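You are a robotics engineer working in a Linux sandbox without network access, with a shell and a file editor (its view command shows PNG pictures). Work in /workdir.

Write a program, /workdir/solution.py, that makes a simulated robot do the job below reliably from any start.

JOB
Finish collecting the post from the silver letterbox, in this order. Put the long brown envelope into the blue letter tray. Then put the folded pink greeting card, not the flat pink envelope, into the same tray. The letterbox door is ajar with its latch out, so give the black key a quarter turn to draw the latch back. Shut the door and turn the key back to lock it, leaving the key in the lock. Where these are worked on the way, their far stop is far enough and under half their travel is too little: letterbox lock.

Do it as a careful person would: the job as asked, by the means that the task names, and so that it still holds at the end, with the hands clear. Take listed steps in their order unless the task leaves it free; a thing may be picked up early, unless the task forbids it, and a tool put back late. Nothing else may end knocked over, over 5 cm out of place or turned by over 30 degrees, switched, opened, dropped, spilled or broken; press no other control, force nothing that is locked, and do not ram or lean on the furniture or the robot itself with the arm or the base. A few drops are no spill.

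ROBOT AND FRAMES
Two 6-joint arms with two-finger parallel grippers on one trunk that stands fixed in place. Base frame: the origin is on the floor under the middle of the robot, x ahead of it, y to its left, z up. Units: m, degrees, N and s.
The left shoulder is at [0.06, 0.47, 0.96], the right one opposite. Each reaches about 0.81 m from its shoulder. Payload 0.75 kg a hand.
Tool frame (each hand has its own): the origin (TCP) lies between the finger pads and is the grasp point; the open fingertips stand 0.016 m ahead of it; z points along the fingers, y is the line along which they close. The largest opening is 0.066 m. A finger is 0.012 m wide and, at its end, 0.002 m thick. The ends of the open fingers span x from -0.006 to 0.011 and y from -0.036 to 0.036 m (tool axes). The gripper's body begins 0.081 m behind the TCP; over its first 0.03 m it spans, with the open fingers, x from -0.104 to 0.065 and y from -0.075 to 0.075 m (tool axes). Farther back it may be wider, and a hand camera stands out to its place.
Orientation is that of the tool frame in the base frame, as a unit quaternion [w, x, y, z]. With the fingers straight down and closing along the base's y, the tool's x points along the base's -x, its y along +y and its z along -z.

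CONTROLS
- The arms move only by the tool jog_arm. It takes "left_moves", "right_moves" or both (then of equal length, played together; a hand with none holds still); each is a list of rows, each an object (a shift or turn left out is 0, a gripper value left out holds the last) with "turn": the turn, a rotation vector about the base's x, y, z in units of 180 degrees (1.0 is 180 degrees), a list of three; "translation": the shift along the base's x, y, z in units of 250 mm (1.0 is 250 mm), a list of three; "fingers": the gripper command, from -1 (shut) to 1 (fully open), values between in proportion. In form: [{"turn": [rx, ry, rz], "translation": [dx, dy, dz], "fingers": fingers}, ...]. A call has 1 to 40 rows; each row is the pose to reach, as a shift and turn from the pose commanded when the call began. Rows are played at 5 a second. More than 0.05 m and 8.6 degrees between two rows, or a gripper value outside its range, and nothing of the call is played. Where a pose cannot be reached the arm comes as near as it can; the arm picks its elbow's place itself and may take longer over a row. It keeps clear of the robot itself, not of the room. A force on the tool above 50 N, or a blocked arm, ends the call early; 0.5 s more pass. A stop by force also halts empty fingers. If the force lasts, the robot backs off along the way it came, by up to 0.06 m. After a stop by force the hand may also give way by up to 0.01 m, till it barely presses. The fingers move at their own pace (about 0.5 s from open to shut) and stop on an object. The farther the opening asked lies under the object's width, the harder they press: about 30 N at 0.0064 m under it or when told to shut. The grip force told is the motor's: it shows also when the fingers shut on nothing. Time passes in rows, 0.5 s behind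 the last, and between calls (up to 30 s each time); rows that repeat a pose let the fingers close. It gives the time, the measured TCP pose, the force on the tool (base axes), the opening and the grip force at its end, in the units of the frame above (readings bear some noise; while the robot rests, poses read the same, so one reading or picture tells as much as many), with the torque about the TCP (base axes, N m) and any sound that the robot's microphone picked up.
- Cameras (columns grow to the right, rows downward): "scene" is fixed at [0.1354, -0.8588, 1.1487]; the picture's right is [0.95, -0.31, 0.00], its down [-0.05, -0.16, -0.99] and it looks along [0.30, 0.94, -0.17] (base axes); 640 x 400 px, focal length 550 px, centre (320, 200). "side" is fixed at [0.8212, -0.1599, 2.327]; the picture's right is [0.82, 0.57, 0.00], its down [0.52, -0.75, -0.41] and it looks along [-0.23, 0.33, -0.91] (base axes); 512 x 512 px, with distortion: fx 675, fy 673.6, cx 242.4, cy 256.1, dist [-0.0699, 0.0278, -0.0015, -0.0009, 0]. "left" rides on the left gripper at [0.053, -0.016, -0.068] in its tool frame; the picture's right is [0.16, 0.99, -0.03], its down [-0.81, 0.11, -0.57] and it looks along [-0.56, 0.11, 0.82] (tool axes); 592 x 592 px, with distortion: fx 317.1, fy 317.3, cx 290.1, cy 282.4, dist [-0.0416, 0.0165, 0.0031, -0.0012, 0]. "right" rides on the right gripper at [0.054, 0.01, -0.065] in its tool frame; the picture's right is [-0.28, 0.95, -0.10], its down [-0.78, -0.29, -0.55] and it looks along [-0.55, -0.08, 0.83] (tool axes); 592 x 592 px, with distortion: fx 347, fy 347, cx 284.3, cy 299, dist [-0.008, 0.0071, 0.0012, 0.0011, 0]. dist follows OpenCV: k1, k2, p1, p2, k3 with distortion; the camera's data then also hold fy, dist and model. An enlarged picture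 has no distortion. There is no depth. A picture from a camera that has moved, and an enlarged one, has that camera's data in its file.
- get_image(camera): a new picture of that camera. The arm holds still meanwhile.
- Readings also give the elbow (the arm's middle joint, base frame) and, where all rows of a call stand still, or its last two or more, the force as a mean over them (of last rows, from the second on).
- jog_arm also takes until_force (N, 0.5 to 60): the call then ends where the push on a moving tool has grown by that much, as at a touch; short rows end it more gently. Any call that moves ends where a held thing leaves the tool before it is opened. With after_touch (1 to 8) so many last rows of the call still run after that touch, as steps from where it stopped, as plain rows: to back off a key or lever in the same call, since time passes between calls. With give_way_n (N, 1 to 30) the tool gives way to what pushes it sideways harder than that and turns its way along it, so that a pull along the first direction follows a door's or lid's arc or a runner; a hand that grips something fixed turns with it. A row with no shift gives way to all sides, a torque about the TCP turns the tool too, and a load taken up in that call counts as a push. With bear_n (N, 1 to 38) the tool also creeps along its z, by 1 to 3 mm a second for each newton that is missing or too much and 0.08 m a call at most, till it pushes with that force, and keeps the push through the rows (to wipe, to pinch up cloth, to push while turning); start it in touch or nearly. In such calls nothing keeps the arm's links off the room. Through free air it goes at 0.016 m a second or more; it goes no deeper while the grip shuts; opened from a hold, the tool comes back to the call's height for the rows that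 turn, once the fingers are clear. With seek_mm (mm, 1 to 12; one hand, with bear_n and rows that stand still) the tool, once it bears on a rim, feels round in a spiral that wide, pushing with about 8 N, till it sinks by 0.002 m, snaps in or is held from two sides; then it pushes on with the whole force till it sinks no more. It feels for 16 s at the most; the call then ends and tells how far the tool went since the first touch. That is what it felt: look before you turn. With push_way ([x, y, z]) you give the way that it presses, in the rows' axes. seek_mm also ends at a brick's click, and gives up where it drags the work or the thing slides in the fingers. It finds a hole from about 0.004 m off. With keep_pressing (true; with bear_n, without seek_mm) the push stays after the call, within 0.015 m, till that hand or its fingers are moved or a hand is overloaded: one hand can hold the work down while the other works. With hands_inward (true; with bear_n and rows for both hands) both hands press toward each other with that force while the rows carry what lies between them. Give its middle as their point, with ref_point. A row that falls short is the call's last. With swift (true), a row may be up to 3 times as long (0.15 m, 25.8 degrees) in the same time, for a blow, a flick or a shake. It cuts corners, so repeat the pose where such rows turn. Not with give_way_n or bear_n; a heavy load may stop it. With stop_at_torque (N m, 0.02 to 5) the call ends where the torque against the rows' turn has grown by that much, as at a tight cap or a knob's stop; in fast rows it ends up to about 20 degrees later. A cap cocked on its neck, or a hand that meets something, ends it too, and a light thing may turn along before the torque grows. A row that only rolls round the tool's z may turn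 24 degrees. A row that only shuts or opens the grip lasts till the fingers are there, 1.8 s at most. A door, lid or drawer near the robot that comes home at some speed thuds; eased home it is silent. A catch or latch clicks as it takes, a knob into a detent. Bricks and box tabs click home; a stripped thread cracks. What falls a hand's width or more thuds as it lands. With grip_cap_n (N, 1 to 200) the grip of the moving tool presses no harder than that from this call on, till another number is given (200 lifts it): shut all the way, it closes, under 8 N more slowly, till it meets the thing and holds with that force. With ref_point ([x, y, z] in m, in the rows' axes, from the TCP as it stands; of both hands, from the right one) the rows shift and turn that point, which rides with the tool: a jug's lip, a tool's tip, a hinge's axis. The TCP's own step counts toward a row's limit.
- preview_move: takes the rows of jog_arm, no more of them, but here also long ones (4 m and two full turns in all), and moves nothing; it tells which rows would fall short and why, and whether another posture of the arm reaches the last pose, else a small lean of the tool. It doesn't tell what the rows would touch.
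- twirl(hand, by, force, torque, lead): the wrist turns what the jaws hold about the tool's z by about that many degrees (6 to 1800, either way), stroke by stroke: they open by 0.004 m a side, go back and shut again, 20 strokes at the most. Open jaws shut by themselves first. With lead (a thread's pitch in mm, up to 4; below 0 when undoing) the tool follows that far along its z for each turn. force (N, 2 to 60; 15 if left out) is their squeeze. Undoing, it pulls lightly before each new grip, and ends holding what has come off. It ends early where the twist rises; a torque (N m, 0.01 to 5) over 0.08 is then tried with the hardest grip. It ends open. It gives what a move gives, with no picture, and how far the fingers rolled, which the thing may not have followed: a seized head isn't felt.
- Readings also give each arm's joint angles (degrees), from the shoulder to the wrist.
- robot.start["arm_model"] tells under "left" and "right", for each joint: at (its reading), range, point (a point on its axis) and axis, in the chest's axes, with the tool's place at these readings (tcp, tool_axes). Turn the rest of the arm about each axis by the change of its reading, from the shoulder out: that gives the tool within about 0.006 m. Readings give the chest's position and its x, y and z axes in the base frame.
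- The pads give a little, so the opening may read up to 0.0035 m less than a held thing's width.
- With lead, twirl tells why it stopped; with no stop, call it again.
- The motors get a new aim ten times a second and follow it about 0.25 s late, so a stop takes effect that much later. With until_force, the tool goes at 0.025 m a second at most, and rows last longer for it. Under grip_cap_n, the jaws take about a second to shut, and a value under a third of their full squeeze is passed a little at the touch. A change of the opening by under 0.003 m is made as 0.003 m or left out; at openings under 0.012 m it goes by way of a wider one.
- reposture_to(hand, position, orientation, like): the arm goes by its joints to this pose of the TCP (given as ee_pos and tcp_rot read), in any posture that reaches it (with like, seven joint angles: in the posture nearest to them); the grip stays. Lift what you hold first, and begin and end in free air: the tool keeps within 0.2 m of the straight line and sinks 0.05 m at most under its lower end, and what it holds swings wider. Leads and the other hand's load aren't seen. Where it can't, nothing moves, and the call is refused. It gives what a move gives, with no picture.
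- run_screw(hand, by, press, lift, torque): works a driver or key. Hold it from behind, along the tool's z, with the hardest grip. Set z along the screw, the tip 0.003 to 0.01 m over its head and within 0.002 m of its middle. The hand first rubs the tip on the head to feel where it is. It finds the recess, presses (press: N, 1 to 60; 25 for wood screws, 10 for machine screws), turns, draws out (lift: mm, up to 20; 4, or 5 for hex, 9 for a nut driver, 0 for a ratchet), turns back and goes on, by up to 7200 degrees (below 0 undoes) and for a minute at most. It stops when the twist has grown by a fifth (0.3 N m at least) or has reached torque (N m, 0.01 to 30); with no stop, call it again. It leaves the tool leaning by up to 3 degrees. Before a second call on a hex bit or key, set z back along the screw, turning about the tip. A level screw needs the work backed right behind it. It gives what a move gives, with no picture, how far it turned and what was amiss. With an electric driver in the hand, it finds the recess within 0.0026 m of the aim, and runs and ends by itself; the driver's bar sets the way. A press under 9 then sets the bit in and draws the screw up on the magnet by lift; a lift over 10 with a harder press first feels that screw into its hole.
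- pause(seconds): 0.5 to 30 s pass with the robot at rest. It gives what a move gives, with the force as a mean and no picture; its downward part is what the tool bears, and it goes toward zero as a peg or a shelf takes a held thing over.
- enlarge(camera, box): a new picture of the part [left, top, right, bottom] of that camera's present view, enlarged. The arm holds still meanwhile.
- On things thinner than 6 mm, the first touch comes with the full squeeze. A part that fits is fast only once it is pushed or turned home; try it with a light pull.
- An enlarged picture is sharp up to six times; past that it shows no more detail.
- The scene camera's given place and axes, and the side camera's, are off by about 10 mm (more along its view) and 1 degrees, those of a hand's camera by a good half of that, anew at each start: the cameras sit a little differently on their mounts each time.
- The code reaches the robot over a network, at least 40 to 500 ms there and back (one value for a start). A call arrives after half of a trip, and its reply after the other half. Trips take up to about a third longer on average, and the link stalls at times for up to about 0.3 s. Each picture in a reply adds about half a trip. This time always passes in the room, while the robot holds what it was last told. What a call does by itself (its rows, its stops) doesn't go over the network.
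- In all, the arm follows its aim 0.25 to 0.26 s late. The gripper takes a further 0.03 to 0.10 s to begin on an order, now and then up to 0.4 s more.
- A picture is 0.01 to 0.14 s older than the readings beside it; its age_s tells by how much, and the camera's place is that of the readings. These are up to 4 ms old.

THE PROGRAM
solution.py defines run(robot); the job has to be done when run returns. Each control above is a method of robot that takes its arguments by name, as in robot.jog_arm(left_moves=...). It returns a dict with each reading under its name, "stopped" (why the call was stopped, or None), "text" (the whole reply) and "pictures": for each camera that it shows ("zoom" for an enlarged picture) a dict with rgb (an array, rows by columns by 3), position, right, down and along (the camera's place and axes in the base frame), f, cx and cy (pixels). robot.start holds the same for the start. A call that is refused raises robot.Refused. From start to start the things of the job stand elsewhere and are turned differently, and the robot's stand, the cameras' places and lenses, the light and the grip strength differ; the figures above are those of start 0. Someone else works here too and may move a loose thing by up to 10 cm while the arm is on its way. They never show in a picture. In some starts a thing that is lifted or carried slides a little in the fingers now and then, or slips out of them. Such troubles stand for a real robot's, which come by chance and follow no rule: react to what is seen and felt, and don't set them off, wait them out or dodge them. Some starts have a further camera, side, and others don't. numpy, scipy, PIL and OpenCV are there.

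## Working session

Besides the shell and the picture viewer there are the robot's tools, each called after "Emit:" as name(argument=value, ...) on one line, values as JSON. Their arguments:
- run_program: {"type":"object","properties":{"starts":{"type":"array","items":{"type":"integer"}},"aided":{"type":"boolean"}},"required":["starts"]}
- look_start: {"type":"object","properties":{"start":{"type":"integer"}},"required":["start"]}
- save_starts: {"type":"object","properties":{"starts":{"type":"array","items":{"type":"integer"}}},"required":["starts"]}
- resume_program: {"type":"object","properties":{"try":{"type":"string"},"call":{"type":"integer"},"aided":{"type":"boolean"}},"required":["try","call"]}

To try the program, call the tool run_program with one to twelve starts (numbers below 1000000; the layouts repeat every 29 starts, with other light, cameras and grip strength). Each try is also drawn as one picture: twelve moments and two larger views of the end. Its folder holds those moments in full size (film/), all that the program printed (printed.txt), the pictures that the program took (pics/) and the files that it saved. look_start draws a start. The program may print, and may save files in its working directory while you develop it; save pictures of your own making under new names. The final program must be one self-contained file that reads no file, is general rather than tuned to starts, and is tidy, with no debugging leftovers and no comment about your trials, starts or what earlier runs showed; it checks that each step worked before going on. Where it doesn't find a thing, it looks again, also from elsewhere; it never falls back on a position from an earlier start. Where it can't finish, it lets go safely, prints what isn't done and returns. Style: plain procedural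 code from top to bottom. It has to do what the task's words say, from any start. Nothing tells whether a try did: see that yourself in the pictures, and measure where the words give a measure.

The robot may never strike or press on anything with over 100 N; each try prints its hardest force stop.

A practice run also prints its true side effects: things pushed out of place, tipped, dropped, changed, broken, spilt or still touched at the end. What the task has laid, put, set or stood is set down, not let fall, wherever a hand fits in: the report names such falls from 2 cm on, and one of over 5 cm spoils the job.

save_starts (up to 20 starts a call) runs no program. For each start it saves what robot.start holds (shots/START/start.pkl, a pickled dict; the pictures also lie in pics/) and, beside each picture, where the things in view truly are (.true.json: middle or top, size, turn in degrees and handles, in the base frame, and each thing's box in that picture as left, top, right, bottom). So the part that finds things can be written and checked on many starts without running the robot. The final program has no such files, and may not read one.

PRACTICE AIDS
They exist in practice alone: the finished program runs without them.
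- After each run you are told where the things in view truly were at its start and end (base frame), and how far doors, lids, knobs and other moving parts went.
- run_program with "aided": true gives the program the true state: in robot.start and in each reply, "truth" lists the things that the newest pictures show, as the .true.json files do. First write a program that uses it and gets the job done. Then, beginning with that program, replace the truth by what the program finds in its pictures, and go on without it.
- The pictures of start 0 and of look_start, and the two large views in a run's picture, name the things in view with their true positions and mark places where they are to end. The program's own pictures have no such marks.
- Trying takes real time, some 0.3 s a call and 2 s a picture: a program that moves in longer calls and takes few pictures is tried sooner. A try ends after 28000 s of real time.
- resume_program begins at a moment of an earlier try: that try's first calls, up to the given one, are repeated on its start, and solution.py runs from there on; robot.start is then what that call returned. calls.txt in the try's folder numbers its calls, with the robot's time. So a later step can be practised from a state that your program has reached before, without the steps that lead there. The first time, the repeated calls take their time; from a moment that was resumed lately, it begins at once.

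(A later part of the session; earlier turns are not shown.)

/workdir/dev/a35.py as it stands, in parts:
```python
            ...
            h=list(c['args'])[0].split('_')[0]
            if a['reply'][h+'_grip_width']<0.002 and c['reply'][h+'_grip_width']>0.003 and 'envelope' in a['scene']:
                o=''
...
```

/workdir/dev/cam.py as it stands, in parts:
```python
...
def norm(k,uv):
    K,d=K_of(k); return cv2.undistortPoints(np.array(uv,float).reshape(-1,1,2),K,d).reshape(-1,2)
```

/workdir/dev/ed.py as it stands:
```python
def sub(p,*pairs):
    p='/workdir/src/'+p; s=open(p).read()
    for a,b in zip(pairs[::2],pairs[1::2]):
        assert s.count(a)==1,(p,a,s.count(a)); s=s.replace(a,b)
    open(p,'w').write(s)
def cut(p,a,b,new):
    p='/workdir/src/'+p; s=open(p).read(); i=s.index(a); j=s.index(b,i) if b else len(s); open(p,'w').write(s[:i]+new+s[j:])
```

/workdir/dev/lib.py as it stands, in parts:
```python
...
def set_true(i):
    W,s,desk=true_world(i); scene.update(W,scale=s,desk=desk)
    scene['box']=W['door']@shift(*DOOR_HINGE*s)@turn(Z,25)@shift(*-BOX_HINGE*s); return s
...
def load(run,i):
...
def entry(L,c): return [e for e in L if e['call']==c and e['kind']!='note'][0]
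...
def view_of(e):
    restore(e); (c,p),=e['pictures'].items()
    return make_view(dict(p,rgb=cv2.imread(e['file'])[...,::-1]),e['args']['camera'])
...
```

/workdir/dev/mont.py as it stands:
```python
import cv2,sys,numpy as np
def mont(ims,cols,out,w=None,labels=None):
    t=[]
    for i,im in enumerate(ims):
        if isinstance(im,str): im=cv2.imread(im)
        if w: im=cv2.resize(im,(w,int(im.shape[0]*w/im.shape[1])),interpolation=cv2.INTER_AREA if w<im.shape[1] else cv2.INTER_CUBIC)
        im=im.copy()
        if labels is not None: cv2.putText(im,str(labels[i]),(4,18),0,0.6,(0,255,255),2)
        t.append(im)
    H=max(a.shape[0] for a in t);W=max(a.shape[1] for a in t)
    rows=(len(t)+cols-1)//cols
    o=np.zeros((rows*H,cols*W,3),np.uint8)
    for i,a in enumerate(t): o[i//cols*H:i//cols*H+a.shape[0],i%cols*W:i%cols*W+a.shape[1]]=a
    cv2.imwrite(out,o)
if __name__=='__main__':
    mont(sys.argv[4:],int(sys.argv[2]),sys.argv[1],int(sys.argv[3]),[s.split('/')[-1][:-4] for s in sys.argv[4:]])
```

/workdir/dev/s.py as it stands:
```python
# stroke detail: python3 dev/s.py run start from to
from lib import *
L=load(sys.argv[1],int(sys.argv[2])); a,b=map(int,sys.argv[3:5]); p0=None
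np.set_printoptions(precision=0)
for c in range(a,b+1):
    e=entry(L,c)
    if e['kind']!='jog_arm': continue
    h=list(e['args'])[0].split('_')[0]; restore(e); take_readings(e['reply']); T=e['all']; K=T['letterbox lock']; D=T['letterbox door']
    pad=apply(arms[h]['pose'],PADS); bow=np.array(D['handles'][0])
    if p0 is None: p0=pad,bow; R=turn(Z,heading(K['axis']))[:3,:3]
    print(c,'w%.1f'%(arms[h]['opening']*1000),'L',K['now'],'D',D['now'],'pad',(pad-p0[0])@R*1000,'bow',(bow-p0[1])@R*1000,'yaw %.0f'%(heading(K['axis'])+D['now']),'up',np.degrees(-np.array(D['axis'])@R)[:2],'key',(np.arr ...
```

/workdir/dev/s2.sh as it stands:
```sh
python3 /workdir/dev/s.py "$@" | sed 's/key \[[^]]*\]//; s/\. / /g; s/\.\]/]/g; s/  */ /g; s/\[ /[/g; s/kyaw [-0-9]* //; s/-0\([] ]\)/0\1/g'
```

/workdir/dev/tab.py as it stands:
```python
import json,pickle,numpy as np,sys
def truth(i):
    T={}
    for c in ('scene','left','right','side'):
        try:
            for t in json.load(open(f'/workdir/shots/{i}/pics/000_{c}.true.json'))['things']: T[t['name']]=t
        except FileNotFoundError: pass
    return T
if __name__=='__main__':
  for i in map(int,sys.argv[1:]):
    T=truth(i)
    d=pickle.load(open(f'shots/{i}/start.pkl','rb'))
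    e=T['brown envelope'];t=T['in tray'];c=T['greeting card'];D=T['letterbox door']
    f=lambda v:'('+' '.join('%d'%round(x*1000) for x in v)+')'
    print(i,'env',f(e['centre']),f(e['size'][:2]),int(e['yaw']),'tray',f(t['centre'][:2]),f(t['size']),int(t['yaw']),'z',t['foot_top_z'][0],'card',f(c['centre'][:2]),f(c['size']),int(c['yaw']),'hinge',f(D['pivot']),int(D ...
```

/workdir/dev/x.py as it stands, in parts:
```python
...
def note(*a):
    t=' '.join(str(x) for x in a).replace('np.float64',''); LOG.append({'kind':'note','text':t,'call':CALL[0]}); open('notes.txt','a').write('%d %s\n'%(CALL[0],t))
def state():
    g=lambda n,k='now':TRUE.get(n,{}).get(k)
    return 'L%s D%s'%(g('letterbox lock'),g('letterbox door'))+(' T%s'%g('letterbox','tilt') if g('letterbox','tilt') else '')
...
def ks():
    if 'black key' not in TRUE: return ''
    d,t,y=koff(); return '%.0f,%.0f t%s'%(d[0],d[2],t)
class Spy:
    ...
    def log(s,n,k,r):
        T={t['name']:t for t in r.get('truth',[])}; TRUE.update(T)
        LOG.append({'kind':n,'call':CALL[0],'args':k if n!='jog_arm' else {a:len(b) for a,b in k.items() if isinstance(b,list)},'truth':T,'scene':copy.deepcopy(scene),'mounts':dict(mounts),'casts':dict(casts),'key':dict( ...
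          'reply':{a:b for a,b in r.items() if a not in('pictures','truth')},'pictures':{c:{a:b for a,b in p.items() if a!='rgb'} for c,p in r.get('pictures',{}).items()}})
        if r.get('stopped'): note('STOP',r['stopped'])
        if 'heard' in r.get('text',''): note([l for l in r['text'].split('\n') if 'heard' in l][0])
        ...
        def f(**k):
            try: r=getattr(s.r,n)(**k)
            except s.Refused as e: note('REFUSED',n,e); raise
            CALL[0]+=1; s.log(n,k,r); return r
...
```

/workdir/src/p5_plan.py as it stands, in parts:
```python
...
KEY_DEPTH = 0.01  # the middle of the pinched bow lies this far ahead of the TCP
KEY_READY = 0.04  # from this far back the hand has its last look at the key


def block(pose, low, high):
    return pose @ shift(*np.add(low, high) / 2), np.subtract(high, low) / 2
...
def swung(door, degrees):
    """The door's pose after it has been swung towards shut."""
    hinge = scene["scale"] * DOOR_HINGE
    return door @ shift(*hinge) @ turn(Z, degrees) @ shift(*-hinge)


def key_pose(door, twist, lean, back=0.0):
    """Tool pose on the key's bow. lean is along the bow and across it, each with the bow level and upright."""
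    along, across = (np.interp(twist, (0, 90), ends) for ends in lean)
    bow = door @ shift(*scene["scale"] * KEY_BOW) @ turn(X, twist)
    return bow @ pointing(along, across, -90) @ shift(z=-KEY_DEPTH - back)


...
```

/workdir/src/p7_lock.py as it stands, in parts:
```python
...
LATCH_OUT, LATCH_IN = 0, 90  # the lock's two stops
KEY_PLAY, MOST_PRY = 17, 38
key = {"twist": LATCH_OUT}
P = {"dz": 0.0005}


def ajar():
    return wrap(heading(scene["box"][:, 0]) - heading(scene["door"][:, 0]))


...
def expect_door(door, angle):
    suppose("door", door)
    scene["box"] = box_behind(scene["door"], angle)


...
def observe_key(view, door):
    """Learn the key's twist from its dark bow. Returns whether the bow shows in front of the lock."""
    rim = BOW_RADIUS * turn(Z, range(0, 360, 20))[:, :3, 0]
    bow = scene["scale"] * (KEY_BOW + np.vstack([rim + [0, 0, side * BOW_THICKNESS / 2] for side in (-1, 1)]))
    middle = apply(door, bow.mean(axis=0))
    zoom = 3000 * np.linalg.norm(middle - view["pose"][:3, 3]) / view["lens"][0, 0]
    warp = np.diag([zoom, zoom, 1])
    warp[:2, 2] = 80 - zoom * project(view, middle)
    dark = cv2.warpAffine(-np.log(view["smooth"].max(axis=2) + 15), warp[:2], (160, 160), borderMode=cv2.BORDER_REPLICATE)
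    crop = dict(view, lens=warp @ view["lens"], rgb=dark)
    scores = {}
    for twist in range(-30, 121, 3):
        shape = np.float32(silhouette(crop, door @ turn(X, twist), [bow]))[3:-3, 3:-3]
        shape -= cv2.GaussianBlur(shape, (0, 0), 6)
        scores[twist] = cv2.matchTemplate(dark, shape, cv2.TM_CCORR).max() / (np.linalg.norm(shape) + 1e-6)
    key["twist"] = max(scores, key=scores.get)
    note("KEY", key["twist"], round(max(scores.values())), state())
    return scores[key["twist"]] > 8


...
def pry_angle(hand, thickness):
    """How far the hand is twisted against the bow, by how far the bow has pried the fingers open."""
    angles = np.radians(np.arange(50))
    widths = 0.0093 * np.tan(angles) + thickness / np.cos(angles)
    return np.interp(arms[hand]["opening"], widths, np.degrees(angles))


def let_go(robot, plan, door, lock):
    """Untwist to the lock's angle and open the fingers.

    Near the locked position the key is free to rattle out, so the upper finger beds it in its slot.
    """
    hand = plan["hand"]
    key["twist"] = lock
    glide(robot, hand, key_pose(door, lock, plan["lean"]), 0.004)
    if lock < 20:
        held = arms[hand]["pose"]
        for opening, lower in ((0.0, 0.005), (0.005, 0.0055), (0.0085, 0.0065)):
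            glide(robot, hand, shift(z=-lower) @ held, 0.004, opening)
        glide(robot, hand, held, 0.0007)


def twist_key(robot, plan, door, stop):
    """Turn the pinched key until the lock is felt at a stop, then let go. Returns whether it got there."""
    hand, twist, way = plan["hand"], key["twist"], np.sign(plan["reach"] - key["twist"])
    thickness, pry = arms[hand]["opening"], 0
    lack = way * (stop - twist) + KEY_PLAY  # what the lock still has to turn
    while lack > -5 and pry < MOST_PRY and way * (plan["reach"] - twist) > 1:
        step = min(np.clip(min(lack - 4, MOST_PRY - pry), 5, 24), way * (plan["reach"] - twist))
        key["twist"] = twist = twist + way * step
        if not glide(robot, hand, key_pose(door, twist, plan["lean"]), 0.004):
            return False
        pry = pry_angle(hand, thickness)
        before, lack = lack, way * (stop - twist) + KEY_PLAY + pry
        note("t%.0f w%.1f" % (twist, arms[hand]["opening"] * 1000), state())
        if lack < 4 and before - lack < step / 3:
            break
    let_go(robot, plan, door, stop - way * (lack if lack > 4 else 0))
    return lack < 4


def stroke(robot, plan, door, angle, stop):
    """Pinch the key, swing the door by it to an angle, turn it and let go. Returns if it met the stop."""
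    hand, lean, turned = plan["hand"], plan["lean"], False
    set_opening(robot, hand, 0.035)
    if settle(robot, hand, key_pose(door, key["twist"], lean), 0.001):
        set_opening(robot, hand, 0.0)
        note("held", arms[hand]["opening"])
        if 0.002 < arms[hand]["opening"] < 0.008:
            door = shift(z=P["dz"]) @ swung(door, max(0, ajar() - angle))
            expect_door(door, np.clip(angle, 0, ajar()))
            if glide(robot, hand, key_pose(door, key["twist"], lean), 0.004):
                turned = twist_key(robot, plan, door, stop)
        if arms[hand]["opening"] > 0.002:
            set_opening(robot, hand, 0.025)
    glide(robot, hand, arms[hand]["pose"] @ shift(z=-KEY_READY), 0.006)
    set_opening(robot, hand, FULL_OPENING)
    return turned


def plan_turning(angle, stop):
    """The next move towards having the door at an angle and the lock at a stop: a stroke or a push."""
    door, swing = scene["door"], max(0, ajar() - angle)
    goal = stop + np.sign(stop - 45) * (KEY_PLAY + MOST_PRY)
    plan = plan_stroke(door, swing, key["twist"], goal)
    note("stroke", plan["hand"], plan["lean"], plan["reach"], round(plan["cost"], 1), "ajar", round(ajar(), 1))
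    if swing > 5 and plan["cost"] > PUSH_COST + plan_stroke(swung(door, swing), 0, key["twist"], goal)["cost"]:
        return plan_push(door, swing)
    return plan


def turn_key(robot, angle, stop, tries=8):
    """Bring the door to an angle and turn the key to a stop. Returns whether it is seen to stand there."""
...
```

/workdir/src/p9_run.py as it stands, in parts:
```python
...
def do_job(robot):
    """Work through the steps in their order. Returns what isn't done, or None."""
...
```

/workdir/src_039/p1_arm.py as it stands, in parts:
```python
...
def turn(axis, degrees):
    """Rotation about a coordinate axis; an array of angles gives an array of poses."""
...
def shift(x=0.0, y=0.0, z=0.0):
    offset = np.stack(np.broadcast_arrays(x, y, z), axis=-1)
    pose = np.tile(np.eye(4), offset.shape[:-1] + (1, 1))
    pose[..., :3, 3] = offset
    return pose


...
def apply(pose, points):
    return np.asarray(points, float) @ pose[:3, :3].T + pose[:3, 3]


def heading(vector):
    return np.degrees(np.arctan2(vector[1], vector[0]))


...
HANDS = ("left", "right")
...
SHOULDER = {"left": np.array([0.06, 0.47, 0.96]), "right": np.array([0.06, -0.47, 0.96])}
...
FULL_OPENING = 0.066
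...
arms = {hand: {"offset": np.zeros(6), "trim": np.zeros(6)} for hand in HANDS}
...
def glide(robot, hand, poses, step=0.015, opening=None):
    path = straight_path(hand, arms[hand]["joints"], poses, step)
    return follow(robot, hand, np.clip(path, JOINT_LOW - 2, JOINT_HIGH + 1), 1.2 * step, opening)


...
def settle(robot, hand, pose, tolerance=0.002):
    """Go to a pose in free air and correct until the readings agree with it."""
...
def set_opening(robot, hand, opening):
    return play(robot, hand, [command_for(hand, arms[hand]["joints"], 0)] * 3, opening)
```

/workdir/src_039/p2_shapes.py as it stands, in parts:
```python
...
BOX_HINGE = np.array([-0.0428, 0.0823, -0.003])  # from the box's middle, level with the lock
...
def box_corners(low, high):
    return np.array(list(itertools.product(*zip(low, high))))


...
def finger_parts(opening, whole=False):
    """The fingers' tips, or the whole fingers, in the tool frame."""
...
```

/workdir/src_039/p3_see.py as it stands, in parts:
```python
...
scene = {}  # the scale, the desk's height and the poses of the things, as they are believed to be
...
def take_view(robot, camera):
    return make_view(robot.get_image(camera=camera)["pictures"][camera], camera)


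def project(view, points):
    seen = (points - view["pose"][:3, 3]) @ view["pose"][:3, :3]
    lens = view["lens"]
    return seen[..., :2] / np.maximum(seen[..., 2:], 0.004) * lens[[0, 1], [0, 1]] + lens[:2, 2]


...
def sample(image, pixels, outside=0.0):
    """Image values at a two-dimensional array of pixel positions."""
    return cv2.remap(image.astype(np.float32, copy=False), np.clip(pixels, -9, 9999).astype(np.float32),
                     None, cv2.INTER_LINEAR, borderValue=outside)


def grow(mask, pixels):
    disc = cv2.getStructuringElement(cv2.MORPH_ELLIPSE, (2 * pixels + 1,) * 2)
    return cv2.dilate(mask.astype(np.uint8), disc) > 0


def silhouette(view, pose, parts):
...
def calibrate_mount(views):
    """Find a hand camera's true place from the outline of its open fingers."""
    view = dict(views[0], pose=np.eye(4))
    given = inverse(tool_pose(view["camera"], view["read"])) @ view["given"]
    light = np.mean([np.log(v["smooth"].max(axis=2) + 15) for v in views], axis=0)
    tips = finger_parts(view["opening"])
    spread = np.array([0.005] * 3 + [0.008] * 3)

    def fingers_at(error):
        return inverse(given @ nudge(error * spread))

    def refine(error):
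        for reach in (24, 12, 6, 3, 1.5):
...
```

View /workdir/tmp/m.png

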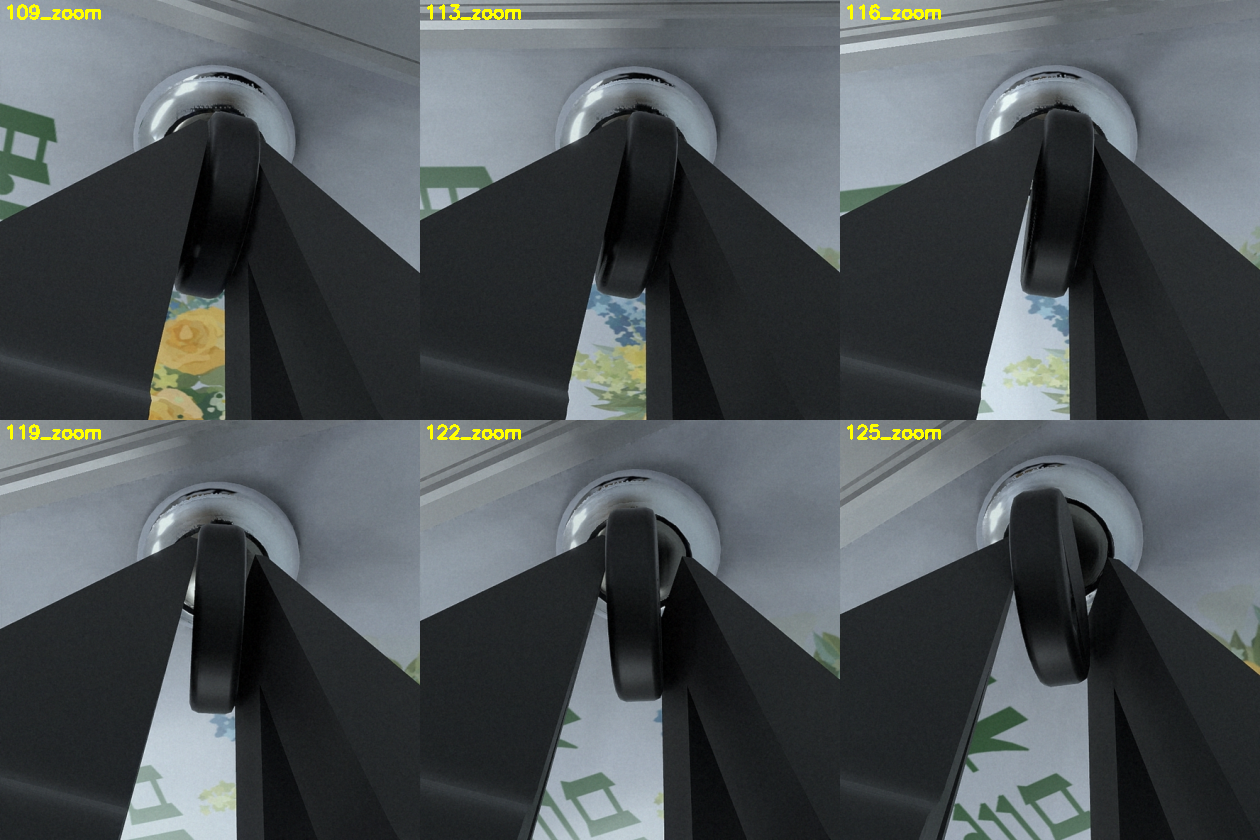

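```bash
cd /workdir && cat > dev/a37.py <<'E'
from lib import *
import re,os
o=[]
for i in range(29):
    s=set_true(i); r=[]
    for h in HANDS:
        P=apply(scene['box'],s*box_corners((-0.03,-0.085,0.14),(0.03,0.085,0.14)))
        r.append(np.linalg.norm(P-SHOULDER[h],axis=1).min())
    o.append('%d:(%.2f %.2f y%.0f) %.2f/%.2f'%(i,*scene['box'][:2,3],heading(scene['box'][:,0]),*r))
print(' | '.join(o))
seen={}
for d in sorted(glob.glob('/workdir/runs/0[2-4]*_start*')):
    run,i=re.findall(r'(\d+)_start(\d+)',d)[0]
    if int(run)<23 or i in seen or not os.path.exists(d+'/log.pkl'): continue
    L=pickle.load(open(d+'/log.pkl','rb')); N=[e for e in L if e['kind']=='note']
    W=[(float(m[1]),float(m[2])) for n in N if (m:=re.match(r't-?\d+ w([\d.]+) L([-\d.]+)',n['text']))]
    H=[n['call'] for n in N if n['text'].startswith('held')]
    if not H or not W: continue
    e=entry(L,H[0]); h=list(e['args'])[0].split('_')[0]
    seen[i]='%s:F%.0f w%.1f'%(i,e['reply'][h+'_grip_force'],np.median([w for w,l in W if 12<l<80] or [0]))
print(' | '.join(seen.values()))
E
python3 dev/a37.py
```

```text
0:(0.58 0.36 y46) 0.44/0.93 | 1:(0.65 -0.17 y-6) 0.79/0.59 | 2:(0.45 0.46 y41) 0.31/0.94 | 3:(0.38 0.61 y49) 0.30/1.07 | 4:(0.64 0.04 y1) 0.65/0.70 | 5:(0.65 0.02 y3) 0.67/0.70 | 6:(0.48 -0.50 y-51) 1.01/0.34 | 7:(0.61 0.07 y5) 0.61/0.70 | 8:(0.62 -0.00 y1) 0.65/0.66 | 9:(0.62 0.00 y0) 0.65/0.66 | 10:(0.49 0.43 y41) 0.36/0.94 | 11:(0.46 0.48 y44) 0.33/0.97 | 12:(0.61 -0.02 y-6) 0.67/0.63 | 13:(0.63 0.02 y1) 0.65/0.67 | 14:(0.62 0.08 y5) 0.60/0.70 | 15:(0.61 -0.05 y-4) 0.69/0.62 | 16:(0.47 0.43 y43) 0.33/0.93 | 17:(0.64 0.13 y5) 0.60/0.76 | 18:(0.64 0.03 y-5) 0.66/0.68 | 19:(0.62 0.04 y4) 0.63/0.69 | 20:(0.47 0.47 y46) 0.33/0.97 | 21:(0.63 -0.07 y-5) 0.71/0.62 | 22:(0.67 -0.43 y-6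) 1.00/0.58 | 23:(0.66 0.12 y1) 0.63/0.76 | 24:(0.65 -0.10 y-2) 0.75/0.63 | 25:(0.66 -0.11 y5) 0.75/0.64 | 26:(0.62 -0.16 y-3) 0.77/0.58 | 27:(0.46 0.47 y44) 0.32/0.97 | 28:(0.59 -0.26 y-45) 0.87/0.48
0:F31 w5.4 | 1:F32 w6.5 | 17:F26 w10.3 | 2:F27 w4.4 | 7:F32 w3.9 | 75:F33 w4.9 | 1013:F24 w4.4 | 1020:F33 w4.4 | 118:F32 w4.5 | 119:F33 w7.7 | 122:F27 w4.3 | 126:F32 w4.2 | 136:F27 w5.3 | 2045:F33 w4.7 | 127:F33 w4.6 | 144:F23 w4.8 | 205:F31 w4.3 | 206:F26 w4.8 | 290:F33 w4.4 | 291:F32 w4.7 | 292:F26 w4.4 | 294:F20 w9.9 | 295:F29 w7.2 | 296:F33 w6.0 | 297:F33 w3.9 | 298:F33 w4.3 | 299:F33 w4.0 | 302:F33 w4.3
```

```bash
cd /workdir && cat > tmp/f.py <<'E'
def slide_between(first, view):
    """How far the lock has slid along the tool's x between two views of the pinched key."""
    x, y = np.meshgrid(np.linspace(-0.004, 0.014, 37), np.linspace(-0.014, 0.014, 57))
    lock = np.stack([x, y, 0 * x + KEY_DEPTH + 0.013], axis=-1)

    def shades(view, slides):
        fingers = grow(silhouette(view, view["tool"], finger_parts(view["opening"])), 2)
        light = np.where(fingers, np.nan, np.log(view["smooth"].max(axis=2) + 15))
        return np.array([sample(light, project(view, apply(view["tool"], lock + slide))) for slide in slides])

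    slides = list(itertools.product(np.arange(-0.008, 0.0081, 0.0005), np.arange(-0.003, 0.0031, 0.001), [0]))
    change = shades(view, slides) - shades(first, [0])
    change -= np.nanmedian(change, axis=(1, 2), keepdims=True)
    misses = np.nanmean(np.minimum(np.abs(change), 0.4), axis=(1, 2))
    return slides[misses.argmin()], misses.reshape(-1,7).min(axis=1)
E
cat > dev/a38.py <<'E'
from lib import *
exec(open('/workdir/tmp/f.py').read())
L=load('043',294); E=[e for e in L if e['kind']=='get_image']
V=[view_of(e) for e in E]
for v in V[1:]:
    t=time.time(); s,m=slide_between(V[0],v); print(np.array(s)*1000,(m[::2]*100).round().astype(int),'%.2f'%(time.time()-t))
E
python3 dev/a38.py
```

```text
[0. 0. 0.] [14 15 16 17 16 16 14 11  8 11 11 12 13 13 13 13 13] 0.06
[0. 0. 0.] [17 17 17 17 17 16 15 13 10 12 12 12 13 13 14 14 14] 0.06
[0.5 0.  0. ] [20 19 19 19 18 17 16 15 13 12 13 14 14 15 15 16 16] 0.06
[ 2. -1.  0.] [25 23 22 21 20 20 19 18 17 15 14 15 15 16 17 17 18] 0.06
[ 3.5 -1.   0. ] [30 29 27 25 23 22 22 21 19 18 18 17 16 17 17 18 19] 0.06
```

```bash
cd /workdir && cat > tmp/f.py <<'E'
def lock_rim(view):
    """Edges round the lock, seen past the pinching fingers, on a grid of 0.25 mm in the tool frame."""
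    x, y = np.meshgrid(np.arange(-48, 89) / 4000, np.arange(-68, 69) / 4000)
    pixels = project(view, apply(view["tool"], np.stack([x, y, 0 * x + KEY_DEPTH + 0.014], axis=-1)))
    light = np.log(view["smooth"].max(axis=2) + 15)
    hidden = grow(silhouette(view, view["tool"], [np.vstack(finger_parts(view["opening"]))]), 3)
    edges = np.clip(np.gradient(sample(light, pixels)), -0.03, 0.03) * (sample(hidden, pixels) == 0)
    return np.float32(np.moveaxis(edges, 0, 2))


def slide_between(first, view):
    """How far the lock has slid along the tool's x between two views of the pinched key."""
    scores = cv2.matchTemplate(lock_rim(view), lock_rim(first)[12:-12, 32:-32], cv2.TM_CCORR_NORMED).max(axis=0)
    return (scores.argmax() - 32) / 4000, scores[::2]
E
python3 dev/a38.py
```

```text
-0.25 [ 9  9  7  0  7  8 19 27 59 24 22 12  4  5  2  5 10] 0.04
0.0 [ 9  5  5  1  9  7 19 21 56 20 29 14  8  2  6  7  8] 0.04
0.5 [ 9  4  3  2  6  8 11 24 37 36 28 17  8  2  4  4  6] 0.04
2.0 [ 4  7  7  4  7  7  3 12 22 24 47 20 25  6  4 -1  1] 0.03
3.75 [ 5  4  6  4  7  8 10  7  7 14 22 30 38 21 13  1  0] 0.03
```

```bash
cd /workdir && python3 - <<'E'
import sys; sys.path.insert(0,'dev')
from ed import *
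cut('p7_lock.py','def let_go(','def let_go(','''def lock_rim(view):
    """Edges round the lock, seen past the pinching fingers, on a grid of 0.25 mm in the tool frame."""
    x, y = np.meshgrid(np.arange(-48, 89) / 4000, np.arange(-68, 69) / 4000)
    pixels = project(view, apply(view["tool"], np.stack([x, y, 0 * x + KEY_DEPTH + 0.014], axis=-1)))
    hidden = grow(silhouette(view, view["tool"], [np.vstack(finger_parts(view["opening"]))]), 3)
    edges = np.clip(np.gradient(sample(brightness(view), pixels)), -0.03, 0.03) * (sample(hidden, pixels) == 0)
    return np.float32(np.moveaxis(edges, 0, 2))


def slide_between(first, view):
    """How far the lock has slid along the tool's x between two views of the pinched key."""
    scores = cv2.matchTemplate(lock_rim(view), lock_rim(first)[12:-12, 32:-32], cv2.TM_CCORR_NORMED)
    note("s%.1f/%.1f" % ((scores.max(axis=0).argmax() - 32) / 4, scores.max()))
    return (scores.max(axis=0).argmax() - 32) / 4000


''')
cut('p7_lock.py','def twist_key(','def plan_turning(','''def twist_key(robot, plan, door, stop):
    """Turn the pinched key until the lock is felt at a stop, then let go. Returns whether it got there.

    A stiff lock pries the fingers open; the turning ends early if the bow begins to slide out of them.
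    """
    hand, twist, way = plan["hand"], key["twist"], np.sign(plan["reach"] - key["twist"])
    first, thickness, pry, slide = take_view(robot, hand), arms[hand]["opening"], 0, 0
    lack = way * (stop - twist) + KEY_PLAY  # what the lock still has to turn
    while lack > -5 and pry < MOST_PRY and abs(slide) < MOST_SLIDE and way * (plan["reach"] - twist) > 1:
        step = np.clip(min(lack - 4, MOST_PRY - pry), 5, 24 if pry < 8 else 12)
        step = min(step, way * (plan["reach"] - twist))
        key["twist"] = twist = twist + way * step
        if not glide(robot, hand, key_pose(door, twist, plan["lean"]), 0.004):
            return False
        pry = pry_angle(hand, thickness)
        note("t%.0f w%.1f" % (twist, arms[hand]["opening"] * 1000), state())
        slide = slide_between(first, take_view(robot, hand)) if pry >= 8 else 0
        before, lack = lack, way * (stop - twist) + KEY_PLAY + pry
        if lack < 4 and before - lack < step / 3:
            break
    let_go(robot, plan, door, stop - way * (lack if lack > 4 else 0))
    key["aside"] = 0 if lack < 4 else np.clip(key["aside"] + 0.4 * slide, -0.003, 0.003)
    return lack < 4


def stroke(robot, plan, door, angle, stop):
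    """Pinch the key, swing the door by it to an angle, turn it and let go. Returns if it met the stop."""
    hand, lean, turned = plan["hand"], plan["lean"], False
    set_opening(robot, hand, 0.035)
    if settle(robot, hand, key_pose(door, key["twist"], lean), 0.001):
        set_opening(robot, hand, 0.0)
        note("held", arms[hand]["opening"], "aside", round(1000 * key["aside"], 1))
        if 0.002 < arms[hand]["opening"] < 0.008:
            door = swung(door, max(0, ajar() - angle))
            expect_door(door, np.clip(angle, 0, ajar()))
            if glide(robot, hand, key_pose(door, key["twist"], lean), 0.004):
                turned = twist_key(robot, plan, door, stop)
        set_opening(robot, hand, 0.025 if arms[hand]["opening"] > 0.002 else 0.016)
    glide(robot, hand, arms[hand]["pose"] @ shift(z=-KEY_READY), 0.006)
    set_opening(robot, hand, FULL_OPENING)
    return turned


''')
sub('p7_lock.py','''KEY_PLAY, MOST_PRY = 17, 38
key = {"twist": LATCH_OUT}
P = {"dz": 0.0005}
''','''KEY_PLAY, MOST_PRY, MOST_SLIDE = 17, 38, 0.0034
''','-np.log(view["smooth"].max(axis=2) + 15)','-brightness(view)')
sub('p5_plan.py','''KEY_READY = 0.04  # from this far back the hand has its last look at the key
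''','''KEY_READY = 0.04  # from this far back the hand has its last look at the key

key = {"twist": 0, "aside": 0.0}  # how the key stands, and how far beside its middle it is best pinched
''','shift(z=-KEY_DEPTH - back)','shift(key["aside"], 0, -KEY_DEPTH - back)')
sub('p3_see.py','np.log(v["smooth"].max(axis=2) + 15) for v in views','brightness(each) for each in views','''def grow(''','''def brightness(view):
    return np.log(view["smooth"].max(axis=2) + 15)


def grow(''')
E
cat > dev/e21.py <<'E'
def run(robot):
    note('EXP job',do_job(robot),ks())
    for n in range(2):
        if not turn_key(robot,0,LATCH_IN): break
        if not turn_key(robot,-1.5,LATCH_OUT): break
E
cat > dev/a39.py <<'E'
# strokes from notes: width/slide per step
import sys,glob,re
for d in sorted(glob.glob(f'/workdir/runs/{sys.argv[1]}_start*')):
    i=d.split('start')[-1]
    if sys.argv[2:] and i not in sys.argv[2:]: continue
    o=''
    for l in open(d+'/notes.txt'):
        c,_,t=l.strip().partition(' ')
        if t.startswith('stroke'): lean=re.sub(r'[(),]','',t).split()[1:6]
        if t.startswith('held'): o+='\n%s@%s %s%s a%s:'%(i,c,lean[0][0],'/'.join(lean[1:]) if set(lean[1:])!={'0'} else '',t.split()[-1])
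        if m:=re.match(r't(-?\d+) w([\d.]+) L([-\d.]+) D([-\d.]+)( T\d+)?',t): o+=' L%.0f w%s%s'%(float(m[3]),m[2],(m[5] or '').strip())
        if re.match(r's-?\d',t): o+=t.split('/')[0]+('?' if float(t.split('/')[1])<.25 else '')
        if 'left the tool' in t: o+=' SLIP'
        if t.startswith('EXP') or t.startswith('END'): o+=' '+t
    print(o)
E
sh dev/b.sh dev/e21.py
```

```text
(no output)
```

Emit:
run_program(starts=[17,294,119,295], aided=true)

```text
start 17: the program ran to its end; ended at 529 s after 247 calls; force stops 0; side effects: letterbox was pushed out of place; picture: runs/044_start17/film.png
truly, at the start (base frame, m): brown envelope middle [0.65, 0.167, 1.058], turned -85.0 degrees; in tray middle [0.621, 0.439, 0.784], turned -103.0 degrees; greeting card middle [0.349, -0.098, 0.828], turned -117.0 degrees; letterbox lock middle [0.541, 0.066, 0.9], turned to 0.0 degrees (shut 0.0, open 90.0); letterbox door middle [0.558, 0.135, 0.895], turned to 25.0 degrees (shut 0.0, open 112.0); black key middle [0.528, 0.079, 0.9], turned -20.0 degrees
truly, at the end (base frame, m): brown envelope middle [0.678, 0.452, 0.755], turned -13.0 degrees; in tray middle [0.621, 0.44, 0.784], turned -103.0 degrees; greeting card middle [0.608, 0.409, 0.785], turned 22.0 degrees; letterbox lock middle [0.612, 0.082, 0.893], turned to 64.5 degrees (shut 0.0, open 90.0); letterbox door middle [0.561, 0.123, 0.895], turned to 0.2 degrees (shut 0.0, open 112.0)
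truly, parts that move: letterbox lock turns from 0 (shut) to 90 (open) degrees: 0 at the start, 0 to 64.5 on the way, 64.5 at the end; letterbox door turns from 0 (shut) to 112 (open) degrees: 25 at the start, -0 to 25 on the way, 0.2 at the end

start 294: the program ran to its end; ended at 1028 s after 593 calls; force stops 0; side effects: letterbox was pushed out of place; picture: runs/044_start294/film.png
truly, at the start (base frame, m): brown envelope middle [0.651, 0.073, 0.984], turned -88.0 degrees; in tray middle [0.555, 0.415, 0.731], turned 137.0 degrees; greeting card middle [0.47, -0.213, 0.772], turned 74.0 degrees; letterbox lock middle [0.544, -0.013, 0.838], turned to 0.0 degrees (shut 0.0, open 90.0); letterbox door middle [0.563, 0.05, 0.833], turned to 25.0 degrees (shut 0.0, open 112.0); black key middle [0.533, 0.001, 0.838], turned -23.0 degrees
truly, at the end (base frame, m): brown envelope middle [0.573, 0.43, 0.704], turned 46.0 degrees; in tray middle [0.555, 0.415, 0.731], turned 137.0 degrees; greeting card middle [0.603, 0.43, 0.731], turned -129.0 degrees; letterbox lock middle [0.614, 0.006, 0.832], turned to 52.5 degrees (shut 0.0, open 90.0); letterbox door middle [0.565, 0.046, 0.833], turned to 0.0 degrees (shut 0.0, open 112.0); black key middle [0.6, -0.001, 0.838], turned 45.0 degrees; letterbox middle [0.596, 0.076, 0.842], turned -45.0 degrees; kitchen roll middle [0.777, 0.062, 0.804], turned 159.0 degrees; pen pot middle [0.694, 0.234, 0.745], turned -59.0 degrees; rubber stamp middle [0.827, -0.113, 0.737], turned -132.0 degrees; ink pad middle [0.647, -0.314, 0.707], turned -71.0 degrees
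truly, parts that move: letterbox lock turns from 0 (shut) to 90 (open) degrees: 0 at the start, 0 to 89 on the way, 52.5 at the end; letterbox door turns from 0 (shut) to 112 (open) degrees: 25 at the start, -0 to 25 on the way, 0 at the end

start 119: the program ran to its end; ended at 1112 s after 509 calls; force stops 0; side effects: letterbox was pushed out of place; picture: runs/044_start119/film.png
truly, at the start (base frame, m): brown envelope middle [0.361, 0.642, 1.054], turned -41.0 degrees; in tray middle [0.08, 0.86, 0.785], turned 129.0 degrees; greeting card middle [0.459, 0.184, 0.828], turned -38.0 degrees; letterbox lock middle [0.353, 0.496, 0.899], turned to 0.0 degrees (shut 0.0, open 90.0); letterbox door middle [0.318, 0.556, 0.894], turned to 25.0 degrees (shut 0.0, open 112.0); black key middle [0.335, 0.496, 0.899], turned 24.0 degrees; letterbox middle [0.378, 0.614, 0.902], turned -41.0 degrees
truly, at the end (base frame, m): brown envelope middle [0.121, 0.876, 0.756], turned 27.0 degrees; in tray middle [0.08, 0.86, 0.785], turned 129.0 degrees; greeting card middle [0.123, 0.904, 0.785], turned -45.0 degrees; letterbox lock middle [0.405, 0.616, 0.893], turned to 46.3 degrees (shut 0.0, open 90.0); letterbox door middle [0.354, 0.661, 0.894], turned to 0.5 degrees (shut 0.0, open 112.0); black key middle [0.389, 0.609, 0.899], turned 43.0 degrees; letterbox middle [0.389, 0.693, 0.902], turned -47.0 degrees; rubber stamp middle [0.686, 0.608, 0.792], turned 9.0 degrees; ink pad middle [0.665, 0.294, 0.759], turned -49.0 degrees
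truly, parts that move: letterbox lock turns from 0 (shut) to 90 (open) degrees: 0 at the start, 0 to 90 on the way, 46.3 at the end; letterbox door turns from 0 (shut) to 112 (open) degrees: 25 at the start, -0 to 25 on the way, 0.5 at the end; letter scale tare button slides from 0 (shut) to 2 (open) mm: -0 at the start, -0 to -0 on the way, -0 at the end; top drawer slides from 0 (shut) to 393 (open) mm: 0 at the start, 0 to 0 on the way, 0 at the end

start 295: the program ran to its end; ended at 529 s after 273 calls; force stops 0; side effects: letterbox was pushed out of place; picture: runs/044_start295/film.png
truly, at the start (base frame, m): brown envelope middle [0.66, 0.052, 0.965], turned -87.0 degrees; in tray middle [0.394, 0.347, 0.715], turned -154.0 degrees; greeting card middle [0.488, -0.205, 0.755], turned 130.0 degrees; letterbox lock middle [0.556, -0.035, 0.821], turned to 0.0 degrees (shut 0.0, open 90.0); letterbox door middle [0.574, 0.027, 0.816], turned to 25.0 degrees (shut 0.0, open 112.0); black key middle [0.545, -0.022, 0.821], turned -22.0 degrees
truly, at the end (base frame, m): brown envelope middle [0.393, 0.338, 0.688], turned -88.0 degrees; in tray middle [0.394, 0.347, 0.715], turned -154.0 degrees; greeting card middle [0.394, 0.282, 0.716], turned -9.0 degrees; letterbox lock middle [0.641, 0.07, 0.815], turned to 50.8 degrees (shut 0.0, open 90.0); letterbox door middle [0.58, 0.082, 0.816], turned to 1.9 degrees (shut 0.0, open 112.0); black key middle [0.632, 0.057, 0.821], turned 73.0 degrees; letterbox middle [0.592, 0.126, 0.824], turned -16.0 degrees
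truly, parts that move: letterbox lock turns from 0 (shut) to 90 (open) degrees: 0 at the start, 0 to 90 on the way, 50.8 at the end; letterbox door turns from 0 (shut) to 112 (open) degrees: 25 at the start, -0 to 25.1 on the way, 1.9 at the end; cabinet door turns from 0 (shut) to 115 (open) degrees: 0 at the start, 0 to 0 on the way, 0 at the end
```

```bash
cd /workdir && python3 dev/a39.py 044 | cut -c1-330
```

```text
119@73 l a0.0: L0 w4.8 L6 w7.6T4s1.0 L13 w8.7T3s2.8 L26 w8.4T5s3.2 L39 w8.3T6s2.5? L52 w8.1T8s2.2 L64 w7.8T8s2.2 L77 w7.8T8s2.5 L84 w7.8T8s2.5 L90 w7.7T7s2.8 L90 w8.4T6s3.0? L90 w9.7T6s3.2?
119@119 l a0: L90 w5.7 L72 w7.1s1.2 L59 w6.9s2.2 L47 w6.9s3.0 L36 w7.1s5.0
119@148 l a2.0: L34 w5.5 L34 w8.7s1.5? L34 w7.3s-2.2? SLIP
119@171 l6/6/0/0 a2.0: L34 w5.5 L34 w8.4s-5.8
119@189 l6/6/0/0 a-0.3: L34 w6.2s-0.8 L27 w7.3s-1.8 L16 w7.4s-2.0 L7 w7.1s-3.2 L7 w7.8s0.5 EXP job None -3,0 t9
119@222 l a0: L8 w5.2 L24 w6.6s-1.0 L36 w6.7s-2.2 L38 w8.3s-6.2?
119@245 l a-2.5: L37 w5.0 L50 w6.9s-0.2 L60 w7.1s0.2 L72 w7.1s0.5 L83 w7.4s0.8 L89 w7.1s0.0 L90 w8.3s0.2
119@276 l a0: L90 w5.2 L76 w7.1s0.2 L62 w6.9s1.2 L50 w6.9s1.8 L39 w6.9s3.0 L29 w7.4s5.0?
119@305 l6/6/0/0 a2.0: L27 w5.3 L26 w7.8s-3.8
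119@327 l6/6/0/0 a0.5: L27 w5.5 L16 w7.1s-0.2 L7 w7.1s-1.5 L2 w7.1s-1.5 L-0 w7.8s-1.2
119@360 l a0: L1 w5.3 L14 w7.1s-0.2 L28 w6.7s0.8 L41 w6.6s0.2 L51 w7.0s0.8 L62 w7.1s0.2 L74 w7.1s0.2 L84 w7.1s0.0 L89 w7.1s-0.2 L90 w8.0s0.2
119@394 l a0: L90 w5.7 L72 w7.0s0.8 L60 w7.1s2.2 L50 w7.6s3.5
119@426 l a1.4: L47 w5.5 L47 w8.4s-5.5?
119@445 l6/6/0/0 a-0.8: L46 w7.0s-1.2 L46 w8.3s-5.2
119@464 l6/6/0/0 a-2.9: L46 w6.9s-2.0 L46 w9.5s-4.0
119@484 l12/12/0/0 a-3.0: L46 w5.7 L46 w10.9s-4.8?

17@55 l a0.0: L0 w5.4 L1 w10.5s1.2 L8 w11.2s1.0 L10 w9.5s-7.2? SLIP
17@81 l a-2.9: L10 w5.4 L11 w10.5s2.8 L11 w10.5s7.2?
17@102 l a0.0: L11 w5.4 L16 w9.9s2.8 L27 w9.9s3.8
17@123 l a1.5: L27 w5.4 L33 w9.9s2.2 L45 w9.9s4.0
17@144 l a3.0: L45 w5.1 L46 w7.8s-2.0? SLIP
17@163 l a3.0: L46 w5.4 L46 w8.2T1s-3.5
17@183 l a1.6: L46 w5.4 L46 w8.5T1s-2.8 SLIP
17@205 l a1.6: L46 w5.4 L47 w10.2s0.0 SLIP EXP job the letterbox isn't seen to be shut and locked with its key in -3,0 t47
17@228 r a1.6: L47 w6.1 L52 w10.2s0.5 L64 w10.2s0.8 L64 w8.5T3s0.8? SLIP

294@55 l a0.0: L0 w5.5 L4 w9.9T1s1.5 L11 w10.4T3s4.2
294@79 l-6/-6/3/-3 a1.7: L12 w5.2 L12 w9.9s1.2 L23 w10.4s2.8 L33 w10.4s3.0 L40 w10.7s1.0 L40 w10.7s-2.0? L40 w10.4s-1.5? SLIP
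294@112 r a1.7: L40 w5.7 L40 w9.6s-2.8 L41 w9.9T1s-2.5? SLIP
294@133 r a1.7: L41 w5.7 L41 w10.1s-2.5 L41 w10.7s-3.2? L41 w8.8T2s-4.8?
294@155 r a-0.2: L42 w6.2s0.8 L42 w8.8s1.2 L50 w9.6s1.5 L61 w9.9s2.2 L69 w10.4s3.2 L78 w10.1s3.2 L87 w10.1s3.5
294@186 r a1.2: L89 w4.7 L89 w5.2 L89 w5.7 L89 w6.5s0.2
294@208 r a0: L89 w4.9 L87 w9.6s0.5 L78 w9.9s0.2 L72 w10.9s-0.5 L72 w11.2T1s-2.5? L72 w11.2T1s-3.5?
294@235 r a-1.4: L72 w4.9 L72 w10.1s1.0 L64 w10.4s1.8 L56 w10.1s3.0 L55 w10.7s6.5
294@259 r a1.2: L56 w4.9 L54 w9.1s0.8 L46 w10.1s2.5 L46 w13.0s4.2
294@281 r a2.9: L46 w5.2 L46 w8.6s-4.5?
294@300 r a1.1: L47 w5.2 L47 w9.6s-0.8 L47 w11.2T1s-2.0? L47 w10.4s3.0? L47 w7.3s-3.2? SLIP
294@328 r a1.1: L47 w4.9 L47 w9.4s-1.5 L47 w11.4T1s-2.8? L47 w10.7T1s-5.2?
294@350 r6/6/3/0 a-1.0: L47 w5.2 L43 w9.6s-0.2 L42 w10.7s-3.0 L42 w9.1s-5.5?
294@375 r6/6/3/3 a-3.0: L42 w5.5 L38 w9.9s-1.2 L29 w10.4s-1.8 L20 w10.7s-1.5 L12 w10.9s-1.2 L4 w10.7T1s-0.5 L3 w11.7T1s0.5 EXP job None -2,0 t4
294@410 r a0: L3 w6.0s0.8 L3 w8.8s1.8 L8 w10.7s4.5
294@436 r a1.8: L9 w5.7 L17 w9.1s3.0 L27 w9.6s4.5
294@456 r a3.0: L29 w5.7 L29 w9.1s-3.0 L29 w9.9T2s-2.0? SLIP
294@478 r a3.0: L31 w6.8s-0.8 L31 w8.1s-1.2 L31 w9.4T1s-4.0
294@499 r a1.4: L31 w6.0s0.2 L31 w8.3s0.5 L36 w9.9s-0.2 L36 w11.2T1s-0.8 L36 w10.9T1s-1.8 L36 w10.1T2s-2.0? SLIP
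294@527 r a1.4: L36 w6.0s0.0 L36 w7.8s-2.0 L36 w9.4T1s-1.5 L36 w9.6T2s-3.5? SLIP
294@552 r a-0.0: L37 w6.0s0.0 L37 w8.6s1.0 L45 w9.6s3.5
294@573 r a1.4: L46 w6.0s0.5 L46 w8.6s1.0 L52 w9.9s0.5 L52 w11.2s-1.0 L52 w11.4T2s-1.0? L52 w10.1T4s-3.2? SLIP

295@78 l-12/-12/0/0 a0.0: L0 w4.9 L12 w7.4s-0.8? L24 w7.2s-2.0? L25 w8.1s4.8? SLIP
295@107 r-6/-6/3/3 a1.9: L25 w4.9 L25 w7.3s-3.0? SLIP
295@126 r a1.9: L25 w5.2 L25 w6.4s-3.5?
295@147 r a0.5: L25 w5.2 L41 w6.9s0.5 L53 w7.0s0.5 L64 w7.2s0.2 L70 w7.9T1s-1.0 SLIP
295@173 r-6/-6/0/0 a0.5: L70 w5.1 L73 w6.9s0.0 L83 w7.2s0.2 L89 w6.8s0.2 L90 w7.5s-0.2 EXP job the letterbox isn't seen to be shut and locked with its key in -2,0 t92
295@199 r-6/-6/0/0 a0: L90 w4.3 L90 w4.6 L90 w4.9 L90 w5.7s-0.2
295@221 r a0: L90 w4.6T1 L80 w7.0s3.5?
295@239 r-12/-12/3/3 a1.4: L79 w4.6 L69 w6.4s0.0 L57 w6.5s-0.5? L53 w6.2s-0.8?
295@262 r-20/-30/6/6 a1.1: L51 w4.7 L51 w5.2
```

```bash
cd /workdir && cat > dev/a40.py <<'E'
# calls in which the box moved: python3 dev/a40.py run start
from lib import *
for i in sys.argv[2:]:
    L=load(sys.argv[1],int(i)); p=None; o=''
    for e in L:
        if e['kind']=='note' or 'letterbox lock' not in e['truth']: continue
        T=e['all']; K=T['letterbox lock']; D=T['letterbox door']; y=heading(K['axis'])+D['now']
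        c=np.array(D['pivot'])-turn(Z,y)[:3,:3]@BOX_HINGE
        if p is not None and (np.linalg.norm((c-p[0])[:2])>0.006 or abs(y-p[1])>3.5):
            h=list(e['args'])[0].split('_')[0] if e['kind']=='jog_arm' else e['args'].get('hand','left')
            o+=' |%d w%.0f %s y%+.0f D%.0f'%(e['call'],e['reply'].get(h+'_grip_width',0)*1000,((c-p[0])@turn(Z,y)[:3,:3]*1000)[:2].round().astype(int),y-p[1],D['now'])
        p=c,y
    print(i,o.replace('[ ','[').replace('  ',' '))
E
python3 dev/a40.py 044 295 119 17 294; sh dev/s2.sh 044 295 78 90;  sh dev/s2.sh 044 119 119 133
```

```text
295  |82 w7 [-11  4] y+0 D7 |84 w7 [2 -3] y-4 D6 |86 w8 [-5 17] y+9 D6 |88 w0 [7 12] y+4 D6 |111 w7 [-8 19] y+11 D6 |113 w0 [9 9] y+4 D6 |115 w16 [6 5] y-1 D6 |130 w6 [-8 14] y+8 D6 |159 w0 [-5 6] y+12 D2 |225 w7 [9 -1] y+0 D6 |227 w4 [-6 3] y+1 D4 |243 w6 [0 3] y+4 D2 |262 w4 [-6 4] y+3 D1 |265 w5 [-4 2] y+5 D0 |266 w5 [-4 3] y+4 D0
119  |77 w8 [-7 2] y+2 D6 |83 w8 [6 -2] y-2 D6 |99 w5 [6 -5] y-3 D5 |100 w25 [8 -3] y+2 D17
17  |59 w10 [-11  2] y+1 D8 |63 w10 [4 9] y+1 D6 |65 w0 [4 6] y+1 D6 |150 w0 [-6 9] y+6 D6 |167 w8 [-6 6] y+2 D6 |187 w8 [-6 4] y+2 D6 |189 w0 [-3 4] y+4 D6 |211 w0 [-12  9] y+6 D0 |236 w8 [-13  6] y+7 D0 |238 w0 [5 -6] y+6 D0
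294  |118 w10 [-7 2] y+3 D6 |122 w16 [1 -6] y+3 D7 |141 w9 [-6 4] y+2 D6 |223 w25 [3 0] y+4 D1 |584 w11 [-6 2] y+2 D-0
78 w4.3 L 0.0 D 25.1 pad [0 0 0] bow [0 0 0] yaw 3 up [0 0] hyaw -11 0
79 w4.3 L 0.0 D 11.6 pad [33 0 0] bow [32 0 0] yaw 3 up [0 0] hyaw -12 0
81 w4.9 L 0.0 D 11.4 pad [33 1 0] bow [33 -1 0] yaw 3 up [0 0] hyaw -10 19
82 w7.4 L 11.5 D 7.0 pad [34 1 -1] bow [33 -1 0] yaw 3 up [0 0] hyaw -12 33
84 w7.2 L 24.4 D 6.2 pad [33 2 -3] bow [32 1 0] yaw -1 up [0 0] hyaw -7 45
86 w8.1 L 24.6 D 6.2 pad [31 2 -8] bow [31 5 0] yaw 8 up [0 0] hyaw -14 44
88 w0.0 L 24.6 D 6.2 pad [32 2 -9] bow [36 16 0] yaw 13 up [0 0] hyaw -21 26
90 w16.0 L 24.9 D 6.2 pad [32 1 -9] bow [36 21 0] yaw 12 up [0 0] hyaw -21 27
119 w4.6 L 90.0 D -0.0 pad [0 0 0] bow [0 0 0] yaw 48 up [0 0] hyaw 0 86
120 w4.6 L 90.0 D -0.0 pad [4 -1 0] bow [4 -2 0] yaw 49 up [0 0] hyaw 0 86
122 w5.7 L 90.0 D 0.0 pad [5 -1 0] bow [5 -1 0] yaw 50 up [0 0] hyaw 0 70
123 w7.1 L 71.9 D -0.0 pad [5 -3 1] bow [5 -2 0] yaw 51 up [0 0] hyaw -1 52
125 w6.9 L 58.7 D 0.0 pad [4 -3 2] bow [5 -4 0] yaw 51 up [0 0] hyaw -1 39
127 w6.9 L 46.7 D 0.1 pad [6 -4 2] bow [5 -6 0] yaw 52 up [0 0] hyaw -2 26
129 w7.1 L 35.8 D 0.0 pad [5 -3 3] bow [6 -7 1] yaw 52 up [0 0] hyaw -2 16
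131 w4.6 L 34.3 D 0.2 pad [5 -4 3] bow [5 -9 0] yaw 53 up [0 0] hyaw -3 34
132 w24.6 L 34.3 D 0.2 pad [5 -4 3] bow [5 -9 0] yaw 53 up [0 0] hyaw -3 35
133 w24.6 L 34.3 D 0.2 pad [-34 -5 3] bow [5 -9 0] yaw 53 up [0 0] hyaw -3 35
```

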